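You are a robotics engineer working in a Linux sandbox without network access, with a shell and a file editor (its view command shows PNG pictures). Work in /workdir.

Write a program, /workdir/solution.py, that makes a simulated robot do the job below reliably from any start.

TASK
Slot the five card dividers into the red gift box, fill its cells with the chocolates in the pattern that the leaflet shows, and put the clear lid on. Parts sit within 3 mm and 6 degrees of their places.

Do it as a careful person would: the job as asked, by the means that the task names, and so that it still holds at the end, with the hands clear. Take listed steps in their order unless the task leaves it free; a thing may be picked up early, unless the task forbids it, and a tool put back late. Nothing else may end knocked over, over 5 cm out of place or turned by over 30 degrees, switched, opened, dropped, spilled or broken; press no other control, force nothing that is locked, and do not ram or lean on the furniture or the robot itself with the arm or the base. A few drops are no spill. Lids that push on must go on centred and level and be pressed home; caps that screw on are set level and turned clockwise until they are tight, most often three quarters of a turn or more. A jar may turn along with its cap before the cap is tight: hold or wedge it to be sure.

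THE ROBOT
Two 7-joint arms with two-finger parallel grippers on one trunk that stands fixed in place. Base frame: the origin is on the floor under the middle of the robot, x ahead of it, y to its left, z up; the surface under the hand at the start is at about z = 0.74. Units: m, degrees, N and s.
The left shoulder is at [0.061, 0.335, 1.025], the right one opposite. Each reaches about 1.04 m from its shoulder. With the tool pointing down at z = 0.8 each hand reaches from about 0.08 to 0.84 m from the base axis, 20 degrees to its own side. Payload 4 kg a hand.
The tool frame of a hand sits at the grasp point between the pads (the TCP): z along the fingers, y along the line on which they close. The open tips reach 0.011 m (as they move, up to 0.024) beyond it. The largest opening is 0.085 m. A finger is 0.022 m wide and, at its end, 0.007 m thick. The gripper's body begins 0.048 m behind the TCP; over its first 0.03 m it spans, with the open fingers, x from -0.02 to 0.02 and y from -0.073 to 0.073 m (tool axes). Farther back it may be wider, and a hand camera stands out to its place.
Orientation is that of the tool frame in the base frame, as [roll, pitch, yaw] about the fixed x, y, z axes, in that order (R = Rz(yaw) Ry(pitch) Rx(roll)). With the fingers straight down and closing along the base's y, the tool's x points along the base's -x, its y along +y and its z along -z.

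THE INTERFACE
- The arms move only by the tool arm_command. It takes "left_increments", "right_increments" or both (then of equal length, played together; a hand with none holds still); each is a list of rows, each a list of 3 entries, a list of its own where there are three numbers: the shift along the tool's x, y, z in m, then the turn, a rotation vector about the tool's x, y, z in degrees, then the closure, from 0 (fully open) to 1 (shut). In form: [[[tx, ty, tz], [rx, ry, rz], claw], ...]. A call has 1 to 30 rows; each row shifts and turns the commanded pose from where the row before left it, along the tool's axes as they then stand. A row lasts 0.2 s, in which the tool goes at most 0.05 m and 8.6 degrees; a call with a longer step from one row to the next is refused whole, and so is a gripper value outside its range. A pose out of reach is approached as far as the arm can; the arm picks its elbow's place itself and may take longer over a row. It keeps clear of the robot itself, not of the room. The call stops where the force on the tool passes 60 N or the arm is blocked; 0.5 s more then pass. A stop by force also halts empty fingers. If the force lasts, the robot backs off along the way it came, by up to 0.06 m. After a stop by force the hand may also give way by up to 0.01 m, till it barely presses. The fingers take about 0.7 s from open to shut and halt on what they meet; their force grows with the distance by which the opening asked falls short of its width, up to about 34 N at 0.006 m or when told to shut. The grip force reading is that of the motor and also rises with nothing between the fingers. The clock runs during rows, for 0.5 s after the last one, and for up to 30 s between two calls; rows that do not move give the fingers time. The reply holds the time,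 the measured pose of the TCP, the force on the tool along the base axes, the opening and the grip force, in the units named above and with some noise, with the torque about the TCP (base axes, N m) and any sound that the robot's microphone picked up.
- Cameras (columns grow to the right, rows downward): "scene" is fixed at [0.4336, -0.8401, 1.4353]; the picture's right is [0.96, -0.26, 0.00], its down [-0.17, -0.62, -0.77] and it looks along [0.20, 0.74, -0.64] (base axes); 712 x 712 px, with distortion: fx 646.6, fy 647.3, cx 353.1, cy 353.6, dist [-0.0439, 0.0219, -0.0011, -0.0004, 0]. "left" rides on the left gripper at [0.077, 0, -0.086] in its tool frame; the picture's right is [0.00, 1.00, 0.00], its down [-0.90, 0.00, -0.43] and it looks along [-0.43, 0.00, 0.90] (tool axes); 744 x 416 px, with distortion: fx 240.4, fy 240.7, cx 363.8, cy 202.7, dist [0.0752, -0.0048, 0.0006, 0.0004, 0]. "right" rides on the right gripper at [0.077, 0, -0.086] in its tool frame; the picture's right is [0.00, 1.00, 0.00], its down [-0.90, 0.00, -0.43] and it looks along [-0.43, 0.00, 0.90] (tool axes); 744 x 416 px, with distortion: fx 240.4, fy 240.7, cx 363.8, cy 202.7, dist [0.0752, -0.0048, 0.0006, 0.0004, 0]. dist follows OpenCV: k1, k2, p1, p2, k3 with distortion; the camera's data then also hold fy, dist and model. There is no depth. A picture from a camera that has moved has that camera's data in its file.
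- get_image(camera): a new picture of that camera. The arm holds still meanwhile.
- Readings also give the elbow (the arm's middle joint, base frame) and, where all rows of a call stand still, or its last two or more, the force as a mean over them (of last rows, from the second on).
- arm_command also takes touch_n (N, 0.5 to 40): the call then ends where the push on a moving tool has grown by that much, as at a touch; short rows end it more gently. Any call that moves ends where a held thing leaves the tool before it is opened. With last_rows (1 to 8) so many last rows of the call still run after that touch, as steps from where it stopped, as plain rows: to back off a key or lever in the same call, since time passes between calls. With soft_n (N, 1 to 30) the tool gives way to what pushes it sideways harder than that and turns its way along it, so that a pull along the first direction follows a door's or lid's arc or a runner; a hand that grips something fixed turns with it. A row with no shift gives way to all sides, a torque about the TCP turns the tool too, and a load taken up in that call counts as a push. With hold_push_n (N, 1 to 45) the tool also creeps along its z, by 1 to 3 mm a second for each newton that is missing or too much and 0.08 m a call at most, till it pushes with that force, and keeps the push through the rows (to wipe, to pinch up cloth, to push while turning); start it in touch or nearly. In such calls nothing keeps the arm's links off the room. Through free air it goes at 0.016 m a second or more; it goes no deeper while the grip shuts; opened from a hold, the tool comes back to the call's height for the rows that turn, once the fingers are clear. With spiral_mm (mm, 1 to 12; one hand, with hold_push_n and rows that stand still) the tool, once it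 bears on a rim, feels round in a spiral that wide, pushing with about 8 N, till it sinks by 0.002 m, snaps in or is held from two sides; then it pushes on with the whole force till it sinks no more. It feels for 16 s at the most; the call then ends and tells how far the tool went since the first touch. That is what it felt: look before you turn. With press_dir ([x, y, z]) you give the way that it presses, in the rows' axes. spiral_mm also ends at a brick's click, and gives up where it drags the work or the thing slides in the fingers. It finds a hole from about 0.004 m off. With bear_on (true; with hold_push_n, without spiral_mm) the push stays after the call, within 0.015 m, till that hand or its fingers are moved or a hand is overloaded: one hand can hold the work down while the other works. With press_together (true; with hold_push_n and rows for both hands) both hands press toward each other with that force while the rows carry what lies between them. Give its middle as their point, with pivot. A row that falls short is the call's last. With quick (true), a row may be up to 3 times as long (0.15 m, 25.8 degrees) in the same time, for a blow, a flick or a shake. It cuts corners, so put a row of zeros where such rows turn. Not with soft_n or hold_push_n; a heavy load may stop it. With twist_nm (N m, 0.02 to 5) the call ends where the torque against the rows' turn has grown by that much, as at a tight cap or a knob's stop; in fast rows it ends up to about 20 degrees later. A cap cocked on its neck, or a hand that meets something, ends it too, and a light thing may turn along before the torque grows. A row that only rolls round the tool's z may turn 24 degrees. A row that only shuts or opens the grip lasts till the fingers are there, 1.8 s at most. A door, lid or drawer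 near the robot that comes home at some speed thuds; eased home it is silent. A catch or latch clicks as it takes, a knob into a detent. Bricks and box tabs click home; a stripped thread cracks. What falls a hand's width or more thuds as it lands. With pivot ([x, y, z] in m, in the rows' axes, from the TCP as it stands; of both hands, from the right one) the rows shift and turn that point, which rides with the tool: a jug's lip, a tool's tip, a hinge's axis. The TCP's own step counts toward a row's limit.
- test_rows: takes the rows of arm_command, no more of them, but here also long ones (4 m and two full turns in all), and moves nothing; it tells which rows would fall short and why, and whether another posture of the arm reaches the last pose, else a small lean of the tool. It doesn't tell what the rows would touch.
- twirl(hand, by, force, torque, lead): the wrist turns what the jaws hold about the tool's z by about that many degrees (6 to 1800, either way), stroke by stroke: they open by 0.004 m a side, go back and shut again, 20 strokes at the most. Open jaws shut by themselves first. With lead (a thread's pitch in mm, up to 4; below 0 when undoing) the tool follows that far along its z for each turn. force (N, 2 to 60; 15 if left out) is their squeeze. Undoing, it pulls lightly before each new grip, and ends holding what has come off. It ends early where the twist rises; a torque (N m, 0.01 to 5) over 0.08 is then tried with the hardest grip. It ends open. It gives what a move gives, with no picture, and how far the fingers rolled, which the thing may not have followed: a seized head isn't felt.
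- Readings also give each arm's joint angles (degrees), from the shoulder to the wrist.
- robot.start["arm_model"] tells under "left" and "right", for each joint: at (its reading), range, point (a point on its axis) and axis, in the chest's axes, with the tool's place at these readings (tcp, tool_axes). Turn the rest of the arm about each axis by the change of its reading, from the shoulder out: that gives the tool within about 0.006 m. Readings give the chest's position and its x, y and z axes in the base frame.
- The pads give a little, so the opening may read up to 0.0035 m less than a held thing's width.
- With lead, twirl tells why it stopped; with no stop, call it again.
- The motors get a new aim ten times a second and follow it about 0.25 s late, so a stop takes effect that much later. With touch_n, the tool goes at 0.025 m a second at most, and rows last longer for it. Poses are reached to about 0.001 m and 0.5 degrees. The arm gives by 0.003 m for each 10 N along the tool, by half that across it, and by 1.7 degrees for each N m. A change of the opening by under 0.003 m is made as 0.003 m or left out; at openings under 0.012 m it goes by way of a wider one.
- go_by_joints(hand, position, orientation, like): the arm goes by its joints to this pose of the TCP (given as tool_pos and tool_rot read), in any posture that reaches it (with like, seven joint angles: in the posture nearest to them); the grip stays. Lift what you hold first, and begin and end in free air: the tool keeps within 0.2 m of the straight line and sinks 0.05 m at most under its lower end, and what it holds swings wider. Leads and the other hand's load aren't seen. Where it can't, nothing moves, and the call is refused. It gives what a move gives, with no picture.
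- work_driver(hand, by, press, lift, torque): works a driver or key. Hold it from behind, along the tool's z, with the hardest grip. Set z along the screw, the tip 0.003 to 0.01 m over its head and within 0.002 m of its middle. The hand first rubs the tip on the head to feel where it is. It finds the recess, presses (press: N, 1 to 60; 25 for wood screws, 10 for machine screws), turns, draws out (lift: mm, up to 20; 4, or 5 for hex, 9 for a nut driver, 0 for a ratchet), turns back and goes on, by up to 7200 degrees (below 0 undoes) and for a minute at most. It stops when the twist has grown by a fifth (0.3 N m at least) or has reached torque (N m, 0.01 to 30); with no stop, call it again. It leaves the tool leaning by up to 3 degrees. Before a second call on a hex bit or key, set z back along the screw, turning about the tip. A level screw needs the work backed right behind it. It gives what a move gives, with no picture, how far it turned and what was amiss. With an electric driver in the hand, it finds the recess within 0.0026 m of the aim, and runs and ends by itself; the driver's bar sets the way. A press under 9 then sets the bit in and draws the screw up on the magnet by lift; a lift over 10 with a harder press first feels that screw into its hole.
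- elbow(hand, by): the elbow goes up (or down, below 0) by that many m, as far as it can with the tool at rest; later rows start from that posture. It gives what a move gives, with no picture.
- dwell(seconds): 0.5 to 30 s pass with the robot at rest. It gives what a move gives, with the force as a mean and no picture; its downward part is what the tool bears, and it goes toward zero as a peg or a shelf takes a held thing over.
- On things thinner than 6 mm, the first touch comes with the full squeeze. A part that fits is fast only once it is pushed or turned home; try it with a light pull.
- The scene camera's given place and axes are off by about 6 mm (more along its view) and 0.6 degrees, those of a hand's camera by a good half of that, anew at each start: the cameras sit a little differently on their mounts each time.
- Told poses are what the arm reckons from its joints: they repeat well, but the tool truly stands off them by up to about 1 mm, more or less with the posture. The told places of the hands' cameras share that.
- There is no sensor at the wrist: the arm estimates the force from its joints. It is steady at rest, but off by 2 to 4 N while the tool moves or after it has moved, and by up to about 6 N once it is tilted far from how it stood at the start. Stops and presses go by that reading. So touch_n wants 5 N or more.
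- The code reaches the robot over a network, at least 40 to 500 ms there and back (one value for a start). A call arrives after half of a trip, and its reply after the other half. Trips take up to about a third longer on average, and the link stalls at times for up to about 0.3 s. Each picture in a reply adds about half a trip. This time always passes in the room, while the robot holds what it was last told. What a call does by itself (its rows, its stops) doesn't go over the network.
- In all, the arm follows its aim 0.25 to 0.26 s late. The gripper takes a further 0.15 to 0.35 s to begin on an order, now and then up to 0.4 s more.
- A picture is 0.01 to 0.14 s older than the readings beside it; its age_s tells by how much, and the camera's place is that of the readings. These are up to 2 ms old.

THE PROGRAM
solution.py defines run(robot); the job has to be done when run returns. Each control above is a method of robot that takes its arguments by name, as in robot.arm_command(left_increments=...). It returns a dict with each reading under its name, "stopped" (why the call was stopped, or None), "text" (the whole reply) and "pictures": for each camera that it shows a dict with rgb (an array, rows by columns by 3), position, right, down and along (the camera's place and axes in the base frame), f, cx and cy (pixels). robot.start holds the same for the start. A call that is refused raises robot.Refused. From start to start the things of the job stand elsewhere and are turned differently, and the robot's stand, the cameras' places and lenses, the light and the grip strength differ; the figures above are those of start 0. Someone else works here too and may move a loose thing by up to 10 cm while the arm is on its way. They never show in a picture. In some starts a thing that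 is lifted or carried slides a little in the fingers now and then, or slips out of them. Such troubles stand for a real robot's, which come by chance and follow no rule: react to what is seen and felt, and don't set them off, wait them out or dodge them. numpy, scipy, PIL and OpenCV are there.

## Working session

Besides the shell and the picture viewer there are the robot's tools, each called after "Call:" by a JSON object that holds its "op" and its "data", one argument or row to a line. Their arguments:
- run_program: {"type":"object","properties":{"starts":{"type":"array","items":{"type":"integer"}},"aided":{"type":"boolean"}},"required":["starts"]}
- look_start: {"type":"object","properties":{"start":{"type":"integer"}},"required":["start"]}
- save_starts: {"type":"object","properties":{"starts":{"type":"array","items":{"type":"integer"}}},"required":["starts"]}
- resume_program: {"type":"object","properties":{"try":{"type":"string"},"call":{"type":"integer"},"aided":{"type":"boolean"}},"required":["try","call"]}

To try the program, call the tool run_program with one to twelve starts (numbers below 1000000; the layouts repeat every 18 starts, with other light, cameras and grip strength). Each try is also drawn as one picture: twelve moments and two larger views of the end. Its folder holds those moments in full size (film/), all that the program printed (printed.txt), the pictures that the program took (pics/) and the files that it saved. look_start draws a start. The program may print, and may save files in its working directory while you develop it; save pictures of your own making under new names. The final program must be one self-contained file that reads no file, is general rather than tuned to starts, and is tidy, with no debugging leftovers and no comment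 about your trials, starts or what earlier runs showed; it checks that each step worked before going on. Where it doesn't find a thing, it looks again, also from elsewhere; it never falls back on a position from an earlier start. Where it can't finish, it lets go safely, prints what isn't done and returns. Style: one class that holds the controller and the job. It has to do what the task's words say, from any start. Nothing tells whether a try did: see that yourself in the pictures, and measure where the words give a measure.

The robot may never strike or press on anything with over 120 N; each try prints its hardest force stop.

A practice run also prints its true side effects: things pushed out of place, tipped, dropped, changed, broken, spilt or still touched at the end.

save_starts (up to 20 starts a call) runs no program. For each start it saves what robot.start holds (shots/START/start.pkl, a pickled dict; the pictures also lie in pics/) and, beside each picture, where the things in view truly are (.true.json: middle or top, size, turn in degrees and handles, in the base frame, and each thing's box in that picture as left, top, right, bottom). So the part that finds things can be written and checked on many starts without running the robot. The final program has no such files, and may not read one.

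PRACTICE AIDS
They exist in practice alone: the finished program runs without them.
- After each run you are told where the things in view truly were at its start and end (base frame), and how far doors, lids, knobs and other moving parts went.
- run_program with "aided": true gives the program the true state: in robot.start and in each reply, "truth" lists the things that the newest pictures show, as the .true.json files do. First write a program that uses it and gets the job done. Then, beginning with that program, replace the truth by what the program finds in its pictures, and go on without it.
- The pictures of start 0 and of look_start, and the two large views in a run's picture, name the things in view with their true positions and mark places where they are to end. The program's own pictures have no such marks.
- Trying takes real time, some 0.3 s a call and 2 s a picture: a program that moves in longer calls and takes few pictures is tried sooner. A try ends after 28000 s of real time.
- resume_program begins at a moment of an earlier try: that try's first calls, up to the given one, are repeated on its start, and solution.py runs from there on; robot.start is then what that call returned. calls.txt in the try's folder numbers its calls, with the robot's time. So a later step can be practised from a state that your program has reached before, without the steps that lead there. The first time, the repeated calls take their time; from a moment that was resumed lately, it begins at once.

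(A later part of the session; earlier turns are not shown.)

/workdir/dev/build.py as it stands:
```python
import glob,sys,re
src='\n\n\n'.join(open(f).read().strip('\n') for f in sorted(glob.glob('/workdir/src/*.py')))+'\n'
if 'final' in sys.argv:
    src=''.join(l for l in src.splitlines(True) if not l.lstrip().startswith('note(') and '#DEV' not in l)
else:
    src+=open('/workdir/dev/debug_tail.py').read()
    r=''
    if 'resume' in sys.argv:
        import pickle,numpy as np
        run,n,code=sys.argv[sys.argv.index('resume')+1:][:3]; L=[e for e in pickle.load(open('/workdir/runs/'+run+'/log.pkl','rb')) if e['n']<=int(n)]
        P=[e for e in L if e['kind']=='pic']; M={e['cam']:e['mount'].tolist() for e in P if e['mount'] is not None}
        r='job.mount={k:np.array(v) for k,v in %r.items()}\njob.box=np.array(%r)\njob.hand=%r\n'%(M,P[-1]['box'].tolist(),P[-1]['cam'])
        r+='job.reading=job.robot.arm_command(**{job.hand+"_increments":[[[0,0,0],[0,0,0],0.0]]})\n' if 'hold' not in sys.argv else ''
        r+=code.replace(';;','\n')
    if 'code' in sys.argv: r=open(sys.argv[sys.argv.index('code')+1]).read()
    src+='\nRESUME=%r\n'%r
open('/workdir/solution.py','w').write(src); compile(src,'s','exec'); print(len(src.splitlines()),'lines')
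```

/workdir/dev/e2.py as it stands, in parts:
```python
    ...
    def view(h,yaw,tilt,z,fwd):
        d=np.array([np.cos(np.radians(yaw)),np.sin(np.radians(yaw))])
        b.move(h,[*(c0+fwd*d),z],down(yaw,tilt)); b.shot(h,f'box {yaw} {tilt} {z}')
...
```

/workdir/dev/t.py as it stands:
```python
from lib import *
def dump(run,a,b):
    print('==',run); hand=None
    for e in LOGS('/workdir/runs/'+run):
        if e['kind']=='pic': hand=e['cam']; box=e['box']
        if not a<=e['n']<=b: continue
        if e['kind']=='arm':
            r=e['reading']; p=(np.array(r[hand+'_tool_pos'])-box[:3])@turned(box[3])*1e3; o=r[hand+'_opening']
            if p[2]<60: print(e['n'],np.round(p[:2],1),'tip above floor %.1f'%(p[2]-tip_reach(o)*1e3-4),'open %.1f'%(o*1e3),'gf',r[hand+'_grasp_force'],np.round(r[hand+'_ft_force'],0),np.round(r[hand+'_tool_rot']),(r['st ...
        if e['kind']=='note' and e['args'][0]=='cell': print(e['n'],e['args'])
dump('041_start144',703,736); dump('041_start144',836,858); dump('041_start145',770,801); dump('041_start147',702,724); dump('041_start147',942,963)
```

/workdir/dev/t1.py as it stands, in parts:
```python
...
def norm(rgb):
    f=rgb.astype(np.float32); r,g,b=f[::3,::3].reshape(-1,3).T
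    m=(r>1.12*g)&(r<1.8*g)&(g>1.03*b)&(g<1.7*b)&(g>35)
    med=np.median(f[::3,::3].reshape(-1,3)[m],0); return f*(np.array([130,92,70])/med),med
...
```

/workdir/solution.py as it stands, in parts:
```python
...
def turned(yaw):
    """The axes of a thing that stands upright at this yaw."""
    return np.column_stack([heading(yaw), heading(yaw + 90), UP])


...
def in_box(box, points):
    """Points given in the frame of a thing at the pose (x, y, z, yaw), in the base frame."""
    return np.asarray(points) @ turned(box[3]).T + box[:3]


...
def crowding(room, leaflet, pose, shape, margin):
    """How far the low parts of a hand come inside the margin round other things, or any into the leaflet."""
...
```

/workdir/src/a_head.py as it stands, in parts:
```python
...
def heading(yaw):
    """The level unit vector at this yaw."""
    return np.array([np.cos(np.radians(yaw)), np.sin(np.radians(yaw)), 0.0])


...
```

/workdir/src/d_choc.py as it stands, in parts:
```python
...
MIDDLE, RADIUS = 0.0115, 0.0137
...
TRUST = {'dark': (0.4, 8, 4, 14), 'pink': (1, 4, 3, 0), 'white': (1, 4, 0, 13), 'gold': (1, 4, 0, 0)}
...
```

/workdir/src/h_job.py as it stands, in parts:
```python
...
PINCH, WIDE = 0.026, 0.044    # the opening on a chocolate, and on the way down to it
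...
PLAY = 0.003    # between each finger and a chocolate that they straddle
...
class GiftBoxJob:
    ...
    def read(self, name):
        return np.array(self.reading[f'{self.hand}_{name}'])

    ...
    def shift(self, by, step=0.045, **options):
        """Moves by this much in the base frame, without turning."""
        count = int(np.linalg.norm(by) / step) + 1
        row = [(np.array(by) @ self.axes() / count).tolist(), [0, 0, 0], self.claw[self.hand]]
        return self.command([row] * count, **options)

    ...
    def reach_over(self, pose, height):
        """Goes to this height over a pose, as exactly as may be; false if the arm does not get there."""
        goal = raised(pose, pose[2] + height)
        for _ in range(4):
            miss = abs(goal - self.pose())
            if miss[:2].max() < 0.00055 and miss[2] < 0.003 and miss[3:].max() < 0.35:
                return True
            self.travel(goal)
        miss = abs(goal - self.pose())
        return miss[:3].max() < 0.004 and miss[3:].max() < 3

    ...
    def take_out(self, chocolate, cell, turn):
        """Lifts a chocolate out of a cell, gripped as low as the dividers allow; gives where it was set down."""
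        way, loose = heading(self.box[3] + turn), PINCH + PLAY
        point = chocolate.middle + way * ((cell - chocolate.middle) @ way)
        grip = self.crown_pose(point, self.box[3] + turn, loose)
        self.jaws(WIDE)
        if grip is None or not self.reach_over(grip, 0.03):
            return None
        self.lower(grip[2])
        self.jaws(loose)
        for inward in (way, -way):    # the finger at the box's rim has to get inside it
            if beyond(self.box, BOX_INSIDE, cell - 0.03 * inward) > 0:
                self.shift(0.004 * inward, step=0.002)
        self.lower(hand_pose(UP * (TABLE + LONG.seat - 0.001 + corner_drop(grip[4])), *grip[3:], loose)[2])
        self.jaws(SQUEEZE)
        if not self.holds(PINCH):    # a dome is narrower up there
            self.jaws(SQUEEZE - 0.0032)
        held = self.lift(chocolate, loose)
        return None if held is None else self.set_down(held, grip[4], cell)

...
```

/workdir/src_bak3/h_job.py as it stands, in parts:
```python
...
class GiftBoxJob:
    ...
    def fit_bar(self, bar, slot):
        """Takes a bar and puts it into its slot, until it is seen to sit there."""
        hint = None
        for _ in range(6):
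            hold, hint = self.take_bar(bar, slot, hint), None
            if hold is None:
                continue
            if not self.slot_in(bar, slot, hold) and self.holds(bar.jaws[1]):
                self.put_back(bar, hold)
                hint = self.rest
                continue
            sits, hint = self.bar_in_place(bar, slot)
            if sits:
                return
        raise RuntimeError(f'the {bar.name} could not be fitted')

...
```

```bash
cd /workdir/dev; LIM=2200 python rep3.py 042
```

```text
== 042_start144
stage exw(-0.9,ok) 
208 SET white 0 1[-62,34,100] 211:c0x=w~7 stage 235:c0x=- stage exg(0.0,ok) 
284 SET gold 3 1[62,36,100] 287:c3x=g~ 
296 SLIP[56,40,85] 300:c3x=g~3 
309 SLIP[56,36,80] 313:c3x=g~5 stage 336:c3x=- stage exd(-0.1,ok) 
382 SET dark 8 1[-64,-40,100] 385:c8x=d~4 stage 408:c8x=- exp(-0.3,no) 
434 SET pink 11 0[64,-39,100] 437:c11x=p4 
447 SLIP[56,-41,82] 451:c11x=p5 stage stage stage 478:c11x=- touch14 G45 
506 SET dark 1 1[-21,37,100] 509:c1x=d stage stage stage stage 538:c1x=- stage exw(-0.1,ok) 
585 SET white 10 1[19,-43,100] 588:c10x=w~6 stage stage stage stage stage stage 617:c10x=- exg(0.0,ok) 
637 SET gold 4 0[-61,-6,99] 640:c4x=g~3 
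651 SLIP[-57,-6,80] 655:c4x=g~3 stage stage stage stage stage stage stage stage stage stage stage stage stage stage 705:c4x=- stage stage stage stage stage exd(0.0,ok) G30 
762 SET dark 2 1[18,38,101] 765:c2x=d~ stage stage stage stage stage stage stage 801:c2x=-
== 042_start145

174 SET white 0 0[-63,43,101] 177:c0x=w5 G19 193:c0x=w~4 208:c0x=w3 
219 SLIP[-59,42,86] 223:c0x=w~3 235:c0x=w7 
257 SET gold 3 0[58,44,101] 260:c3x=g 264:c3x=g G20 281:c3x=g2 285:c3x=g G18 300:c3x=g5 stage touch4 exp(0.1,ok) G30 
373 SET pink 11 1[63,-39,99] 376:c11x=p~ stage 401:c11x=- stage exd(-0.1,ok) 
451 SET dark 1 1[-19,38,100] 454:c1x=d~ stage 479:c1x=- exw(-0.6,ok) 
501 SET white 10 0[19,-36,99] 504:c10x=w~4 stage 527:c10x=- stage exg(-0.1,ok) 
576 SET gold 4 1[-66,0,100] 579:c4x=g~4 
588 SLIP[-56,2,87] 592:c4x=g~ stage 612:c4x=- stage exd(0.0,ok) 
661 SET dark 2 1[23,40,100] 664:c2x=d~4 stage touch27 688:c2x=-
== 042_start147
stage touch3 exw(0.3,ok) 
214 SET white 0 1[-60,43,101] 217:c0x=w~4 
227 SLIP[-56,42,84] 231:c0x=w~10 
241 SLIP[-67,36,87] 245:c0x=w~6 G19 260:c0x=w~4 
269 SLIP[-61,36,90] 272:c0x=w~3 
310 SET dark 8 0[-60,-41,101] 313:c8x=d stage 336:c8x=- 
360 SET pink 11 0[65,-43,100] 363:c11x=p5 
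372 SLIP[57,-45,86] 376:c11x=p5 stage 397:c11x=- stage stage exd(0.0,ok) 
447 SET dark 1 1[-12,39,101] 450:c1x=d~6 stage 470:c1x=- stage stage touch13 exw(-0.1,ok) 
523 SET white 10 1[24,-40,99] 526:c10x=w~5 
534 SLIP[20,-36,42] G30 
535 SLIP[20,-35,80] 539:c10x=w~4 stage stage stage stage stage 569:c10x=- stage exg(0.0,ok) 
620 SET gold 4 1[-60,-2,100] 623:c4x=g~ 
633 SLIP[-57,-2,90] 636:c4x=g~4 
647 SLIP[-56,0,90] 650:c4x=g~5 
660 SLIP[-55,4,89] 663:c4x=g~5 stage stage stage 686:c4x=- 
711 SET dark 2 0[24,41,99] 714:c2x=d4 stage stage stage 739:c2x=-
```

```bash
cd /workdir/dev; sed -i '/^dump(/d' t.py; cat >> t.py <<'E'
dump('042_start144',437,465); dump('042_start147',363,375); dump('042_start147',623,648); dump('042_start145',177,208); dump('042_start145',260,300)
E
python t.py | cut -c1-130
```

```text
== 042_start144
437 ('cell', 11, 'x', ('pink', np.True_), array([ 3.50665673, -0.71823294]))
442 [ 59.5 -40.4] tip above floor 20.3 open 44.3 gf 0.1 [-0.  2.  1.] [-180.   -0.   90.] 
443 [ 59.7 -40.7] tip above floor 19.2 open 29.5 gf 0.0 [-0.  1.  2.] [-180.   -0.   90.] 
444 [ 56.  -40.4] tip above floor 19.4 open 29.5 gf 0.9 [1. 1. 3.] [-180.   -0.   90.] 
445 [ 57.1 -40.1] tip above floor 18.7 open 29.5 gf 0.5 [0. 0. 8.] [180.  -0.  90.] 
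446 [ 57.9 -40.3] tip above floor 18.8 open 24.1 gf 4.0 [2. 1. 8.] [180.  -0.  90.] 
451 ('cell', 11, 'x', ('pink', np.True_), array([-4.99066118, -1.04561032]))
455 [ 55.3 -38.9] tip above floor 20.4 open 43.9 gf 0.0 [1. 2. 1.] [180.   0. 179.] 
456 [ 55.3 -38.9] tip above floor 18.4 open 28.8 gf 0.3 [1. 2. 1.] [180.   0. 179.] 
457 [ 54.6 -34.9] tip above floor 17.7 open 28.8 gf 0.2 [ 1.  1. -0.] [180.   0. 179.] 
458 [ 54.5 -34.8] tip above floor 15.4 open 28.8 gf 0.0 [1. 1. 1.] [180.   0. 179.] 
459 [ 54.8 -34.9] tip above floor 15.8 open 26.6 gf 10.9 [1. 0. 2.] [180.   0. 179.] 
== 042_start147
363 ('cell', 11, 'x', ('pink', np.True_), array([ 2.51677087, -4.49064187]))
367 [ 60.2 -43.9] tip above floor 21.0 open 44.3 gf 0.0 [-0. -1.  2.] [180.   0.  -0.] 
368 [ 60.4 -43.9] tip above floor 18.9 open 29.2 gf 0.0 [-0. -1.  2.] [180.   0.  -0.] 
369 [ 56.2 -44.4] tip above floor 18.9 open 29.5 gf 0.5 [-0. -0.  2.] [-180.    0.    0.] 
370 [ 56.  -44.5] tip above floor 18.4 open 29.5 gf 1.2 [-2.  0.  8.] [-180.    0.    0.] 
371 [ 57.5 -45.8] tip above floor 18.0 open 23.8 gf 5.1 [-0.  2.  6.] [-180.   -0.   -0.] 
== 042_start147
623 ('cell', 4, 'x', ('gold', np.False_), array([ 2.01485823, -1.22590632]))
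627 [-60.8  -1.6] tip above floor 19.8 open 43.9 gf 0.1 [-1. -1.  1.] [-180.   -0.   -1.] 
628 [-60.8  -1.7] tip above floor 18.1 open 29.2 gf 0.0 [-1. -1.  2.] [-180.   -0.   -1.] 
629 [-57.4  -1.6] tip above floor 18.2 open 29.2 gf 0.2 [-1. -1.  3.] [-180.   -0.   -1.] 
630 [-57.   -2.3] tip above floor 15.4 open 29.5 gf 1.2 [-1. -1.  5.] [-180.   -0.   -1.] 
631 [-56.   -2.3] tip above floor 19.6 open 22.3 gf 4.4 [-2. -2.  9.] [-180.   -0.   -1.] 
632 [-55.5  -2.1] tip above floor 20.0 open 21.2 gf 5.4 [-1. -2.  9.] [-180.   -0.   -1.] 
636 ('cell', 4, 'x', ('gold', np.False_), array([ 4.01877462, -1.44894809]))
643 [-55.2  -1.5] tip above floor 21.9 open 44.3 gf 0.2 [ 1. -1.  4.] [180.   0.  89.] 
644 [-55.7   0. ] tip above floor 16.6 open 29.5 gf 0.4 [-0. -1.  2.] [180.   0.  89.] 
645 [-55.6  -0.3] tip above floor 16.4 open 29.5 gf 0.2 [-0. -1.  3.] [180.   0.  89.] 
646 [-55.3  -0.2] tip above floor 17.9 open 25.6 gf 10.4 [ 0. -2.  5.] [180.   0.  89.] 
== 042_start145
177 ('cell', 0, 'x', ('white', np.True_), array([-4.89972171,  2.39894711]))
183 [-60.4  42.6] tip above floor 21.2 open 43.5 gf 0.0 [0. 1. 1.] [180.  -0. 140.] 
184 [-60.3  42.8] tip above floor 19.1 open 28.8 gf 0.0 [0. 1. 1.] [180.  -0. 140.] 
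185 [-56.5  43.6] tip above floor 19.2 open 28.8 gf 0.1 [ 0. -0. -0.] [180.  -0. 140.] 
186 [-56.3  42.8] tip above floor 16.9 open 28.8 gf 0.1 [2. 1. 1.] [180.  -0. 140.] stopped in row 2 (ri
187 [-56.3  42.8] tip above floor 16.7 open 21.6 gf 0.1 [2. 0. 0.] [180.  -0. 140.] 
188 [-55.6  42.7] tip above floor 17.7 open 19.2 gf 0.8 [2. 1. 3.] [180.  -0. 140.] 
189 [-56.1  42.7] tip above floor 17.5 open 29.3 gf 0.1 [ 0. -1. -0.] [180.  -0. 140.] 
193 ('cell', 0, 'x', ('white', np.False_), array([3.45498727, 2.03183467]))
200 [-56.9  39.7] tip above floor 21.5 open 44.0 gf 0.0 [2. 1. 1.] [180.   0.  50.] 
201 [-57.   39.7] tip above floor 19.6 open 28.8 gf 0.0 [2. 1. 1.] [180.   0.  50.] 
202 [-56.6  35.6] tip above floor 19.5 open 28.8 gf 0.0 [ 1. -0.  2.] [180.   0.  50.] 
203 [-55.8  35.8] tip above floor 15.1 open 28.8 gf 0.9 [1. 1. 2.] [180.   0.  50.] 
204 [-55.8  35.4] tip above floor 14.6 open 24.8 gf 9.1 [2. 0. 3.] [180.   0.  50.] 
208 ('cell', 0, 'x', ('white', np.True_), array([ 2.34437407, -0.91780484]))
== 042_start145
260 ('cell', 3, 'x', ('gold', np.True_), array([-0.54850411,  2.16775073]))
264 ('cell', 3, 'x', ('gold', np.True_), array([-0.548927  ,  2.16764368]))
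271 [57.5 40. ] tip above floor 22.3 open 43.5 gf 0.0 [ 2. -2.  1.] [-180.   -6.   49.] 
272 [57.5 40. ] tip above floor 20.3 open 28.8 gf 0.1 [ 2. -2.  1.] [-180.   -6.   49.] 
273 [57.6 35.6] tip above floor 20.6 open 28.8 gf 0.1 [ 3.  0. -0.] [-180.   -6.   49.] 
274 [58.5 36.2] tip above floor 19.3 open 28.8 gf 0.1 [1. 0. 4.] [-180.   -6.   49.] 
275 [58.8 37.5] tip above floor 19.1 open 22.0 gf 1.0 [2. 2. 4.] [-180.   -6.   49.] 
276 [58.9 37.4] tip above floor 19.2 open 19.6 gf 1.0 [0. 1. 5.] [-180.   -6.   49.] 
277 [58.8 37.7] tip above floor 18.7 open 29.3 gf 0.1 [ 2. -0. -0.] [-180.   -6.   50.] 
281 ('cell', 3, 'x', ('gold', np.True_), array([-0.53710534, -2.44162197]))
285 ('cell', 3, 'x', ('gold', np.True_), array([-0.50896749, -2.08948608]))
290 [56.8 39.7] tip above floor 22.3 open 44.0 gf 0.2 [1. 0. 1.] [180.  -6.  49.] 
291 [56.8 39.8] tip above floor 20.2 open 28.8 gf 0.0 [1. 0. 1.] [180.  -6.  49.] 
292 [56.9 36. ] tip above floor 20.6 open 28.8 gf 0.0 [0. 1. 0.] [180.  -6.  49.] 
293 [57.3 36.4] tip above floor 16.2 open 28.8 gf 0.0 [0. 0. 1.] [180.  -6.  49.] 
294 [57.3 36.1] tip above floor 16.8 open 22.8 gf 1.7 [-0. -2.  3.] [-180.   -6.   49.] 
295 [57.6 36.2] tip above floor 18.9 open 18.1 gf 2.5 [ 1. -3.  5.] [-180.   -6.   49.] 
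296 [57.3 36.3] tip above floor 20.2 open 28.4 gf 0.1 [ 2. -2. -1.] [-180.   -6.   49.] 
300 ('cell', 3, 'x', ('gold', np.True_), array([-0.14753789, -5.15176985]))
```

```bash
cd /workdir; python - <<'E'
p='src/h_job.py'
s=open(p).read()
s=s.replace("way, loose = heading(self.box[3] + turn), PINCH + PLAY","way, loose = heading(self.box[3] + turn), 2 * RADIUS")
s=s.replace("self.shift(0.004 * inward, step=0.002)","self.shift(0.005 * inward, step=0.002)")
s=s.replace("""        for _ in range(4):
            done, trouble""","""        for _ in range(6):
            done, trouble""")
open(p,'w').write(s)
E
python dev/build.py code dev/x_out2.py; cat src/e_bars.py src/f_leaflet.py; sed -n 285,308p src/h_job.py
```

```text
1760 lines
# ---------------------------------------------------------------- dividers and the lid's ribbon

# A bar's top and seat are the heights of its top where it lies ready and where it belongs. The
# fingertips go to bite below its top, opened to the first of its jaws. The hand takes it down to
# stop above its seat: a divider falls the last bit, as a held one would wedge the others askew.
CARD = dict(colour='card', faintest=0.2, hue=(0, 1, -1), width=0.002, depth=0.016,
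            top=0.024, seat=0.020, bite=0.007, stop=0.007, jaws=(0.014, 0.002), stand_off=0.06)
LONG = SimpleNamespace(name='long divider', length=0.158, notches=(-0.04, 0, 0.04), notches_up=True, **CARD)
SHORT = SimpleNamespace(name='short divider', length=0.118, notches=(-0.02, 0.02), notches_up=False, **CARD)
RIBBON = SimpleNamespace(name='lid', length=0.131, colour='pink', faintest=0.4, hue=(1, -1, 0), width=0.0105, depth=0,
                         top=0.031, seat=0.035, bite=-0.002, stop=-0.003, jaws=(0.055, 0.032), stand_off=0.08)
SLOTS = [(LONG, (0, y, 0)) for y in (0.02, -0.02)] + [(SHORT, (x, 0, 90)) for x in (0, 0.04, -0.04)]
LID_SIZE = np.array([0.0655, 0.0855])


def rough_bars(views, bar):
    """The poses of the long, narrow patches of this bar's colour and length, the likeliest first."""
    found = []
    for view in views:
        plan = plan_of([view], bar.colour, TABLE + bar.top - bar.depth / 3)[0]
        patches = cv2.morphologyEx(np.uint8(plan > bar.faintest), cv2.MORPH_CLOSE, np.ones((4, 4)))
        _, labels, stats, _ = cv2.connectedComponentsWithStats(patches)
        for label in 1 + np.flatnonzero(stats[1:, cv2.CC_STAT_AREA] > 50):
            places = PLAN[labels == label]
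            axes = np.linalg.svd(places - places.mean(0), full_matrices=False)[2]
            spread = places @ axes.T
            length, width = np.ptp(spread, axis=0)
            if abs(length - bar.length) < 0.018 and width < 0.02 + 3 * bar.width:
                middle = [(spread[:, 0].min() + spread[:, 0].max()) / 2, spread[:, 1].mean()] @ axes
                pose = np.array([*middle, TABLE + bar.top, yaw_of(axes[0])])
                found.append((unit(pose[:3] - view.eye)[2] + 10 * abs(length - bar.length), *pose))
    return [np.array(pose) for _, *pose in sorted(found)]


def trace_bar(view, bar, pose, reach):
    """The pose and excess length of the bar whose top is level with this pose and within reach of it."""
    step = 0.0004
    along = np.arange(-bar.length / 2 - 0.03, bar.length / 2 + 0.03, step)
    for reach in (reach, 0.002, 0.002):
        across = lattice(reach + bar.width / 2 + 0.001, step, np.eye(1))[:, 0]
        grid = np.dstack([*np.meshgrid(along, across), np.zeros((len(across), len(along)))])
        rgb, clear = colours_at(view, in_box(pose, grid))
        strip = rgb @ PURPLE * (1 if bar is RIBBON else -1)
        strip = cv2.blur(strip - np.maximum(strip[:2].mean(0), strip[-2:].mean(0)), (3, 1))
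        peak, in_sight = strip.max(0), clear.min(0) > 0.9
        used = (peak > max(12, np.percentile([0, *peak[in_sight]], 80) / 2.5)) & in_sight
        if used.sum() * step < 0.2 * bar.length:
            return None
        weights = np.maximum(strip - peak / 2, 0)[:, used]
        middles = across @ weights / weights.sum(0)
        offset, slope = least_squares(lambda x: x[0] + x[1] * along[used] - middles, [np.median(middles), 0],
                                      loss='cauchy', f_scale=0.0005).x
        pose = np.append(in_box(pose, [0, offset, 0]), pose[3] + np.degrees(slope))

    core = abs(across) < bar.width / 2
    lit = strip[core].mean(0) > np.median(peak[used]) / 3
    lit = np.flatnonzero(cv2.morphologyEx(np.uint8(lit), cv2.MORPH_OPEN, np.ones(15)))
    if len(lit) == 0:
        return None
    rise = np.gradient(gaussian_filter1d(np.log(rgb[core].mean(0) + 20) @ bar.hue, 1.0))
    ends, free = np.zeros(2), np.zeros(2, bool)
    for side, (end, out) in enumerate(((lit[0], -1), (lit[-1], 1))):
        near = np.clip(end + out * np.arange(-16, 6), 0, len(along) - 1)
        fall = np.maximum(-out * rise[near], 0) + 1e-9
        fall = np.maximum(fall - 0.6 * fall.max(), 0) * (abs(near - near[fall.argmax()]) < 5)
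        ends[side], free[side] = np.average(along[near], weights=fall), clear[len(across) // 2, near[-1]] > 0.9
    eye = (view.eye - pose[:3]) @ turned(pose[3])
    if not free.any():
        return None
    ends += 0.6 * np.clip(ends - eye[0], [0, -1], [1, 0]) * bar.depth / eye[2]    # an end that shows its face
    weights = free / np.hypot(ends - eye[0], eye[2]) ** 3
    middle = np.average(ends + [bar.length / 2, -bar.length / 2], weights=weights)
    return SimpleNamespace(pose=np.append(in_box(pose, [middle, 0, 0]), pose[3]), whole=free.all(),
                           excess=np.ptp(ends) - bar.length)


def rough_strays(views, bar, near):
    """Yields the poses of the patches near a place that may be this divider, however it lies."""
    def stencil(along, across):
        beside, in_line = along < bar.length / 2 - 0.004, across < 0.006
        return (share(beside & in_line) - share(beside & (abs(across - 0.014) < 0.003)) / 2
                - share(in_line & (abs(along - bar.length / 2 - 0.012) < 0.004)) / 2)

    plan = plan_of(views, 'card', TABLE + 0.015)[0]
    plan *= ramp(np.linalg.norm(PLAN - near[:2], axis=-1), 0.5, 0.07)
    for _ in range(3):
        (x, y, yaw), score = best_match(plan, stencil)
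        note('rough', np.array([x * 1e3, y * 1e3, yaw]), score)
        if score < 0.1:
            return
        pose = np.array([x, y, TABLE + 0.015, yaw])
        yield pose
        plan[beyond(pose, [bar.length / 2, 0.008], PLAN) < 0] = 0


def fit_stray(views, bar, pose):
    """A divider near this pose, from several pictures: its middle, its line and the way to its top edge."""
    images = [(2 * likeness(view.rgb, 'card') - 1) * view.clear for view in views]
    stations, strands = np.linspace(-0.495, 0.495, 32) * bar.length, np.linspace(-0.85, 0.85, 7)

    def placed(x):
        return in_box(pose, x[:3].T), Rotation.from_euler('xyz', x[3:].T + [0, 0, pose[3]], degrees=True).as_matrix()

    def cover(x):
        """For each trial pose: the card less the background inside its outlines, and their whole area."""
        middles, axes = placed(x)
        lines, score, area = middles[:, None] + stations[:, None] * axes[:, None, :, 0], 0, 0
        for view, image in zip(views, images):
            aside = np.cross(axes[..., 0], middles - view.eye)
            half = abs(np.einsum('ni,nij->nj', unit(aside), axes)) @ [[0], [bar.width / 2], [bar.depth / 2]]
            points = lines[:, :, None] + strands[:, None] * (half * unit(aside))[:, None, None]
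            areas = half * np.linalg.norm(aside, axis=1)[:, None] / np.linalg.norm(lines - view.eye, axis=2) ** 3
            score, area = score + np.sum(areas * sample(image, project(view, points)).mean(2), 1), area + areas.sum(1)
        return score, area

    bounds = [(-0.03, 0.03), (-0.02, 0.02), (-0.016, 0.03), (-110, 110), (-20, 20), (-12, 12)]
    best = differential_evolution(lambda x: -cover(x)[0], bounds, strategy='rand1bin', maxiter=200, popsize=20,
                                  tol=1e-3, mutation=0.6, recombination=0.9, seed=0, polish=False,
                                  vectorized=True, updating='deferred').x
    middle, axes = placed(best)
    along, edge = axes[:, 0], axes[:, 2] * np.sign(axes[2, 2])
    stretches = middle + np.add.outer(bar.notches, np.arange(-14, 15) * 0.0004)[..., None] * along
    dips = [np.median([np.ptp(colours_at(view, stretches + 0.005 * side)[0] @ PURPLE, axis=1) for view in views])
            for side in (edge, -edge)]
    top = edge if (dips[0] > dips[1] + 10) == bar.notches_up else -edge
    middle -= UP * (0.0025 + 0.002 * edge[2])    # blur makes it look nearer than it is
    note('stray', bar.name, middle * 1e3, along, top, np.divide(*cover(best[:, None]))[0], np.array(dips))
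    return SimpleNamespace(middle=middle, along=along, top=top) if np.divide(*cover(best[:, None])) > 0.25 else None
# ---------------------------------------------------------------- the leaflet

PRINT_TINTS = {'dark': (0.12, -0.08, -0.39), 'pink': (0.42, 0.05, -0.25),
               'white': (0.05, -0.16, 0.0), 'gold': (0.16, -0.55, -0.07)}
SHEET_LEAN = 0.55    # how far the sheet falls back for its height


def framed_drawings(view):
    """The four corners of each drawing of a box, clockwise, the lower edge first."""
    ink = cv2.morphologyEx(np.uint8(view.rgb[..., 1] < 135), cv2.MORPH_OPEN, disc(2))
    for piece in cv2.findContours(ink, cv2.RETR_LIST, cv2.CHAIN_APPROX_NONE)[0]:
        area = cv2.contourArea(piece, oriented=True)
        if not 900 < -area < 2e4:
            continue
        corners = np.float32(cv2.approxPolyN(cv2.convexHull(piece), 4).reshape(-1, 2))
        if len(corners) == 4 and -area > 0.88 * cv2.contourArea(corners):
            corners = corners if cv2.contourArea(corners, oriented=True) > 0 else corners[::-1]
            sides = on_level(view, (corners + np.roll(corners, -1, 0)) / 2, TABLE)
            yield np.roll(corners, -np.argmin(sides[:, 0]), 0)


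def drawn_pattern(view, corners):
    """The kind drawn in each cell, and how clear the least clear of them is."""
    outline = np.float32([(-1, 1), (1, 1), (1, -1), (-1, -1)] * BOX_FLANGE)
    points = CELLS[:, None, :2] + lattice(0.006, 0.002, np.eye(2))
    pixels = cv2.perspectiveTransform(points, cv2.getPerspectiveTransform(outline, corners))
    r, g, b = np.median(sample(view.rgb, pixels), axis=1).T + 3
    tints = np.column_stack([np.log(r / g), np.log(b / g), np.log(g / np.sort(g)[-2]) / 2])
    misses = np.linalg.norm(tints[:, None] - list(PRINT_TINTS.values()), axis=-1)
    best, second = np.sort(misses)[:, :2].T
    return [list(PRINT_TINTS)[i] for i in misses.argmin(1)], np.min(second - best) * (best.max() < 0.22)


def sheet_foot(view, corners):
    """The line on which the sheet stands, as a pose whose y leads behind it, and its half length."""
    flat = on_level(view, corners, TABLE)
    back = yaw_of(flat[2] + flat[3] - flat[0] - flat[1])
    along, behind = np.arange(-200, 201) * 0.002, np.arange(-50, 5) * 0.002
    grid = np.dstack([*np.meshgrid(along, behind), np.zeros((len(behind), len(along)))])
    found = []
    for yaw in back - 90 + np.arange(-50, 51):
        foot = np.append(flat[:2].mean(0), yaw)
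        rgb = colours_at(view, in_box(foot, grid))[0]
        step = likeness(rgb[3:], 'pale') * likeness(rgb[:-3], 'wood')
        scores = step[:, abs(along) < 0.12].sum(1) * np.roll(step, 1, 0)[:, abs(along) < 0.12].sum(1)
        found.append((scores.max(), foot, behind[scores.argmax() + 1], step[scores.argmax()]))
    _, foot, edge, seen = max(found, key=lambda f: f[0])
    first, last = np.percentile(along[seen >= seen.max() / 2], (1, 99))
    return np.append(in_box(foot, [(first + last) / 2, edge, 0]), foot[3]), (last - first) / 2


def read_leaflet(view):
    """The pattern and the sheet's foot, or None if this picture shows no filled box clearly."""
    readings = [(*drawn_pattern(view, corners), corners) for corners in framed_drawings(view)]
    readings = [r for r in readings if r[1] > 0.07 and all(0 < r[0].count(kind) <= 6 for kind in PRINT_TINTS)]
    if not readings:
        return None
    pattern, _, corners = max(readings, key=lambda r: r[1])
    foot, half = sheet_foot(view, corners)
    return SimpleNamespace(pattern=pattern, foot=foot, half=half)


def behind_sheet(leaflet, point):
    along, behind, _ = (point - leaflet.foot[:3]) @ turned(leaflet.foot[3])
    return behind > 0.008 and abs(along) < leaflet.half + behind / 2
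        def spot(views):
            return [pose for pose in rough_bars(views, bar) if bar is RIBBON or beyond(self.box, BOX_OUTSIDE, pose) > 0]

        for pose in self.search(spot, 'left', hint):
            for reach in (0.012, 0.005, 0.005, 0.005):
                hand, grip = self.bar_grip(bar, pose, slot)
                if hand is None:
                    break
                self.use(hand)
                self.jaws(FULL_OPENING)
                view = self.look(backed(grip, bar.stand_off))
                seen = trace_bar(view, bar, pose, reach)
                note('lying', bar.name, seen and seen.pose * [1e3, 1e3, 1e3, 1], seen and seen.whole, seen and seen.excess * 1e3)
                if not seen or seen.whole and abs(seen.excess) > 0.027:
                    break
                if seen.whole and abs(seen.excess) > 0.007:    # it is higher or lower than was thought
                    seen.pose[:3] += (view.eye - seen.pose[:3]) * seen.excess / (bar.length + seen.excess)
                moved, pose = np.linalg.norm((seen.pose - pose)[:3]), seen.pose
                if moved < 0.004 and (hold := self.grip_bar(bar, pose, slot, bar.jaws[0])) is not None:
                    self.rest = pose
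                    return hold
        return None

    def grip_bar(self, bar, pose, slot, opening):
```

Call:
{"op": "run_program", "data": {
  "starts": [145,147]
}}

```text
start 145: the program ran to its end; ended at 976 s after 741 calls; force stops 0; side effects: none; picture: runs/043_start145/film.png
truly, at the start (base frame, m): red gift box middle [0.614, 0.083, 0.751], turned 51.0 degrees; long card divider middle [0.801, 0.337, 0.756], turned -108.0 degrees; long card divider middle [0.74, 0.357, 0.756], turned -108.0 degrees; short card divider middle [0.679, 0.377, 0.756], turned -108.0 degrees; short card divider middle [0.71, 0.367, 0.756], turned -108.0 degrees; short card divider middle [0.77, 0.347, 0.756], turned -108.0 degrees; dark chocolate middle [0.61, -0.15, 0.764], turned -55.0 degrees; dark chocolate middle [0.728, -0.352, 0.752], turned 116.0 degrees; dark chocolate middle [0.54, -0.242, 0.752], turned 12.0 degrees; dark chocolate middle [0.764, 0.0, 0.752], turned -151.0 degrees; raspberry chocolate middle [0.533, -0.178, 0.751], turned 125.0 degrees; raspberry chocolate middle [0.786, -0.174, 0.751], turned 44.0 degrees; raspberry chocolate middle [0.677, -0.142, 0.763], turned -47.0 degrees; raspberry chocolate middle [0.784, -0.09, 0.751], turned -169.0 degrees; white truffle middle [0.677, -0.353, 0.753], turned -117.0 degrees; white truffle middle [0.599, -0.231, 0.764], turned -78.0 degrees
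truly, at the end (base frame, m): red gift box middle [0.611, 0.083, 0.751], turned 50.0 degrees; long card divider middle [0.627, 0.071, 0.752], turned -130.0 degrees; long card divider middle [0.596, 0.096, 0.752], turned -130.0 degrees; short card divider middle [0.612, 0.083, 0.752], turned -40.0 degrees; short card divider middle [0.638, 0.114, 0.752], turned -41.0 degrees; short card divider middle [0.586, 0.053, 0.752], turned -40.0 degrees; dark chocolate middle [0.61, -0.15, 0.764], turned -55.0 degrees; dark chocolate middle [0.49, 0.174, 0.753], turned 93.0 degrees; dark chocolate middle [0.537, -0.051, 0.753], turned 176.0 degrees; dark chocolate middle [0.486, 0.124, 0.753], turned 109.0 degrees; raspberry chocolate middle [0.681, 0.221, 0.751], turned 100.0 degrees; raspberry chocolate middle [0.786, -0.174, 0.751], turned 44.0 degrees; raspberry chocolate middle [0.469, -0.053, 0.751], turned 71.0 degrees; raspberry chocolate middle [0.784, -0.09, 0.751], turned -169.0 degrees; white truffle middle [0.513, -0.019, 0.752], turned -74.0 degrees; white truffle middle [0.546, 0.063, 0.756], turned -54.0 degrees

start 147: the program ran to its end; ended at 1029 s after 754 calls; force stops 0; side effects: none; picture: runs/043_start147/film.png
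truly, at the start (base frame, m): red gift box middle [0.625, 0.086, 0.751], turned -91.0 degrees; long card divider middle [0.608, 0.35, 0.756], turned -93.0 degrees; long card divider middle [0.544, 0.354, 0.756], turned -93.0 degrees; short card divider middle [0.48, 0.358, 0.756], turned -93.0 degrees; short card divider middle [0.512, 0.356, 0.756], turned -93.0 degrees; short card divider middle [0.576, 0.352, 0.756], turned -93.0 degrees; dark chocolate middle [0.531, -0.323, 0.752], turned 61.0 degrees; dark chocolate middle [0.549, -0.11, 0.752], turned 143.0 degrees; dark chocolate middle [0.614, 0.209, 0.752], turned 6.0 degrees; dark chocolate middle [0.787, -0.159, 0.752], turned 14.0 degrees; raspberry chocolate middle [0.506, 0.062, 0.751], turned 128.0 degrees; raspberry chocolate middle [0.578, -0.052, 0.763], turned 55.0 degrees; raspberry chocolate middle [0.746, -0.258, 0.763], turned 82.0 degrees; raspberry chocolate middle [0.534, -0.234, 0.751], turned 92.0 degrees; white truffle middle [0.807, -0.041, 0.752], turned -107.0 degrees; white truffle middle [0.713, -0.092, 0.764], turned -85.0 degrees
truly, at the end (base frame, m): red gift box middle [0.623, 0.088, 0.751], turned -94.0 degrees; long card divider middle [0.603, 0.09, 0.752], turned -94.0 degrees; long card divider middle [0.643, 0.087, 0.752], turned -94.0 degrees; short card divider middle [0.626, 0.129, 0.752], turned 176.0 degrees; short card divider middle [0.621, 0.048, 0.752], turned 176.0 degrees; short card divider middle [0.623, 0.088, 0.752], turned 176.0 degrees; dark chocolate middle [0.491, -0.044, 0.752], turned 105.0 degrees; dark chocolate middle [0.492, 0.127, 0.753], turned -47.0 degrees; dark chocolate middle [0.614, 0.209, 0.752], turned 6.0 degrees; dark chocolate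 middle [0.489, 0.172, 0.752], turned 60.0 degrees; raspberry chocolate middle [0.679, 0.245, 0.753], turned -132.0 degrees; raspberry chocolate middle [0.578, -0.052, 0.763], turned 55.0 degrees; raspberry chocolate middle [0.746, -0.258, 0.763], turned 82.0 degrees; raspberry chocolate middle [0.534, -0.234, 0.751], turned 92.0 degrees; white truffle middle [0.659, 0.107, 0.756], turned -79.0 degrees; white truffle middle [0.49, 0.005, 0.753], turned 28.0 degrees
```

```bash
cd /workdir/dev; LIM=2200 python rep3.py 043 | sed 's/\(stage \)\+/stage /g'
```

```text
== 043_start145

177 SET white 0 0[-64,43,100] 180:c0x=w7 G20 
192 SLIP[-55,43,85] 196:c0x=w~5 208:c0x=w7 G20 
221 SLIP[-56,34,88] 226:c0x=w6 239:c0x=w5 stage touch5 exd(0.0,ok) 
301 SET dark 8 1[-63,-38,101] 304:c8x=d~ stage 326:c8x=- stage touch15 exp(-0.2,no) 
382 SET pink 11 1[62,-40,100] 385:c11x=p G18 399:c11x=p6 stage 420:c11x=- stage exd(0.0,ok) 
470 SET dark 1 1[-20,36,100] 473:c1x=d~ 
481 SLIP[-20,38,42] stage 495:c1x=- exw(-0.6,ok) 
518 SET white 10 0[16,-35,99] 521:c10x=w~5 
533 SLIP[20,-37,89] 536:c10x=w~3 stage 560:c10x=- stage exg(0.0,ok) 
611 SET gold 4 1[-65,1,100] 614:c4x=g~5 
623 SLIP[-55,3,80] 627:c4x=g~3 stage 654:c4x=- stage exd(0.0,ok) 
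711 SET dark 2 1[24,39,101] 714:c2x=d~ stage 740:c2x=-
== 043_start147
stage exw(-0.1,ok) 
209 SET white 0 1[-60,42,100] 212:c0x=w~ stage 234:c0x=- 
258 SET gold 3 0[61,43,101] 261:c3x=g2 G20 
274 SLIP[55,40,83] 278:c3x=g6 G19 295:c3x=g~7 307:c3x=g6 G21 
318 SLIP[61,35,86] 322:c3x=g7 
345 SET dark 8 0[-57,-37,100] 348:c8x=d5 stage 374:c8x=- stage exp(-0.2,ok) 
426 SET pink 11 1[66,-42,99] 429:c11x=p~4 stage 451:c11x=- stage touch4 exd(0.0,ok) 
507 SET dark 1 1[-18,39,100] 510:c1x=d~ stage 529:c1x=- 
556 SET white 10 0[16,-32,100] 559:c10x=w3 G19 575:c10x=w 591:c10x=w6 
600 SLIP[28,-35,81] 604:c10x=w5 
614 SLIP[20,-35,81] 618:c10x=w6 stage exg(-0.1,ok) 
663 SET gold 4 1[-59,-3,100] 666:c4x=g~4 stage 700:c4x=- 
725 SET dark 2 0[16,46,101] 728:c2x=d4 stage 752:c2x=-
```

```bash
cd /workdir; python dev/build.py final; awk 'length>120{print FILENAME":"FNR": "length": "$0}' solution.py; python -m pyflakes solution.py 2>&1 | head; grep -n "note\|DEV\|print" solution.py; python - <<'E'
import ast,re
s=open('/workdir/solution.py').read(); t=ast.parse(s)
names=set()
for n in ast.walk(t):
    if isinstance(n,ast.FunctionDef): names.add(n.name)
for n in t.body:
    if isinstance(n,ast.Assign):
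        for x in ast.walk(n.targets[0]):
            if isinstance(x,ast.Name): names.add(x.id)
print([n for n in names if len(re.findall(r'\b'+n+r'\b',s))<2])
for f in ast.walk(t):
    if isinstance(f,ast.FunctionDef):
        st={x.id for x in ast.walk(f) if isinstance(x,ast.Name) and isinstance(x.ctx,ast.Store)}|{a.arg for a in f.args.args}
        ld={x.id for x in ast.walk(f) if isinstance(x,ast.Name) and isinstance(x.ctx,ast.Load)}
        u=st-ld-{'_'}
        if u: print(f.name,u)
E
```

```text
1667 lines
solution.py:424: 122:     evidence = np.dstack([2 * body - 1, rise if kind == 'dark' else edge, topping, edge]) * clear[..., None] * TRUST[kind]
solution.py:1496: 121:             poses = [pose for pose in poses if pose is not None and crowding(room, self.leaflet, pose, shape, 0.02) == 0]
solution.py:1546: 125:         corners = point + np.array(list(product((-1, 1), (-1, 1), [0]))) * [opening / 2 + 0.009, 0.012, 0] @ turned(across).T
python3.13: No module named pyflakes
1665:        print(f"Not done: {', '.join(job.to_do) or 'moving the hand clear'}, because {trouble}.")
['__init__', 'run']
match_chocolate {'row'}
```

```bash
cd /workdir; python - <<'E'
p='src/d_choc.py'
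s=open(p).read()
s=s.replace("""    evidence = np.dstack([2 * body - 1, rise if kind == 'dark' else edge, topping, edge]) * clear[..., None] * TRUST[kind]
    return np.float32(evidence), axes, np.linalg.norm(middle - view.eye)""","""    evidence = np.dstack([2 * body - 1, rise if kind == 'dark' else edge, topping, edge]) * clear[..., None]
    return np.float32(evidence * TRUST[kind]), axes, np.linalg.norm(middle - view.eye)""")
open(p,'w').write(s)
p='src/h_job.py'
s=open(p).read()
s=s.replace("""            poses = [pose for pose in poses if pose is not None and crowding(room, self.leaflet, pose, shape, 0.02) == 0]
""","""            poses = [pose for pose in poses if pose is not None and not crowding(room, self.leaflet, pose, shape, 0.02)]
""")
s=s.replace("""        corners = point + np.array(list(product((-1, 1), (-1, 1), [0]))) * [opening / 2 + 0.009, 0.012, 0] @ turned(across).T
""","""        span = opening / 2 + 0.009
        corners = in_box(np.append(point, across), list(product((-span, span), (-0.012, 0.012), [0])))
""")
open(p,'w').write(s)
E
python dev/build.py final; awk 'length>120{print FILENAME":"FNR": "length": "$0}' solution.py; cp solution.py final_v1.py; cat dev/ends.py
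```

```text
1668 lines
"""Montage of the last picture each try took (the look at the lid), cropped about the bow."""
import sys,glob,cv2,numpy as np
sys.path.insert(0,'/workdir/dev')
from data import grid
ims=[];lab=[]
for run in sorted(sum([glob.glob('/workdir/runs/'+r+'*') for r in sys.argv[1:]],[])):
    f=max([f for f in glob.glob(run+'/pics/*.png')],key=lambda f:int(f.split('/')[-1].split('_')[0]))
    im=cv2.imread(f)[...,::-1]; ims.append(im[20:400,160:570]); lab.append(run.split('start')[-1])
grid(ims,4,'/workdir/v/a.jpg',lab,0.95)
```

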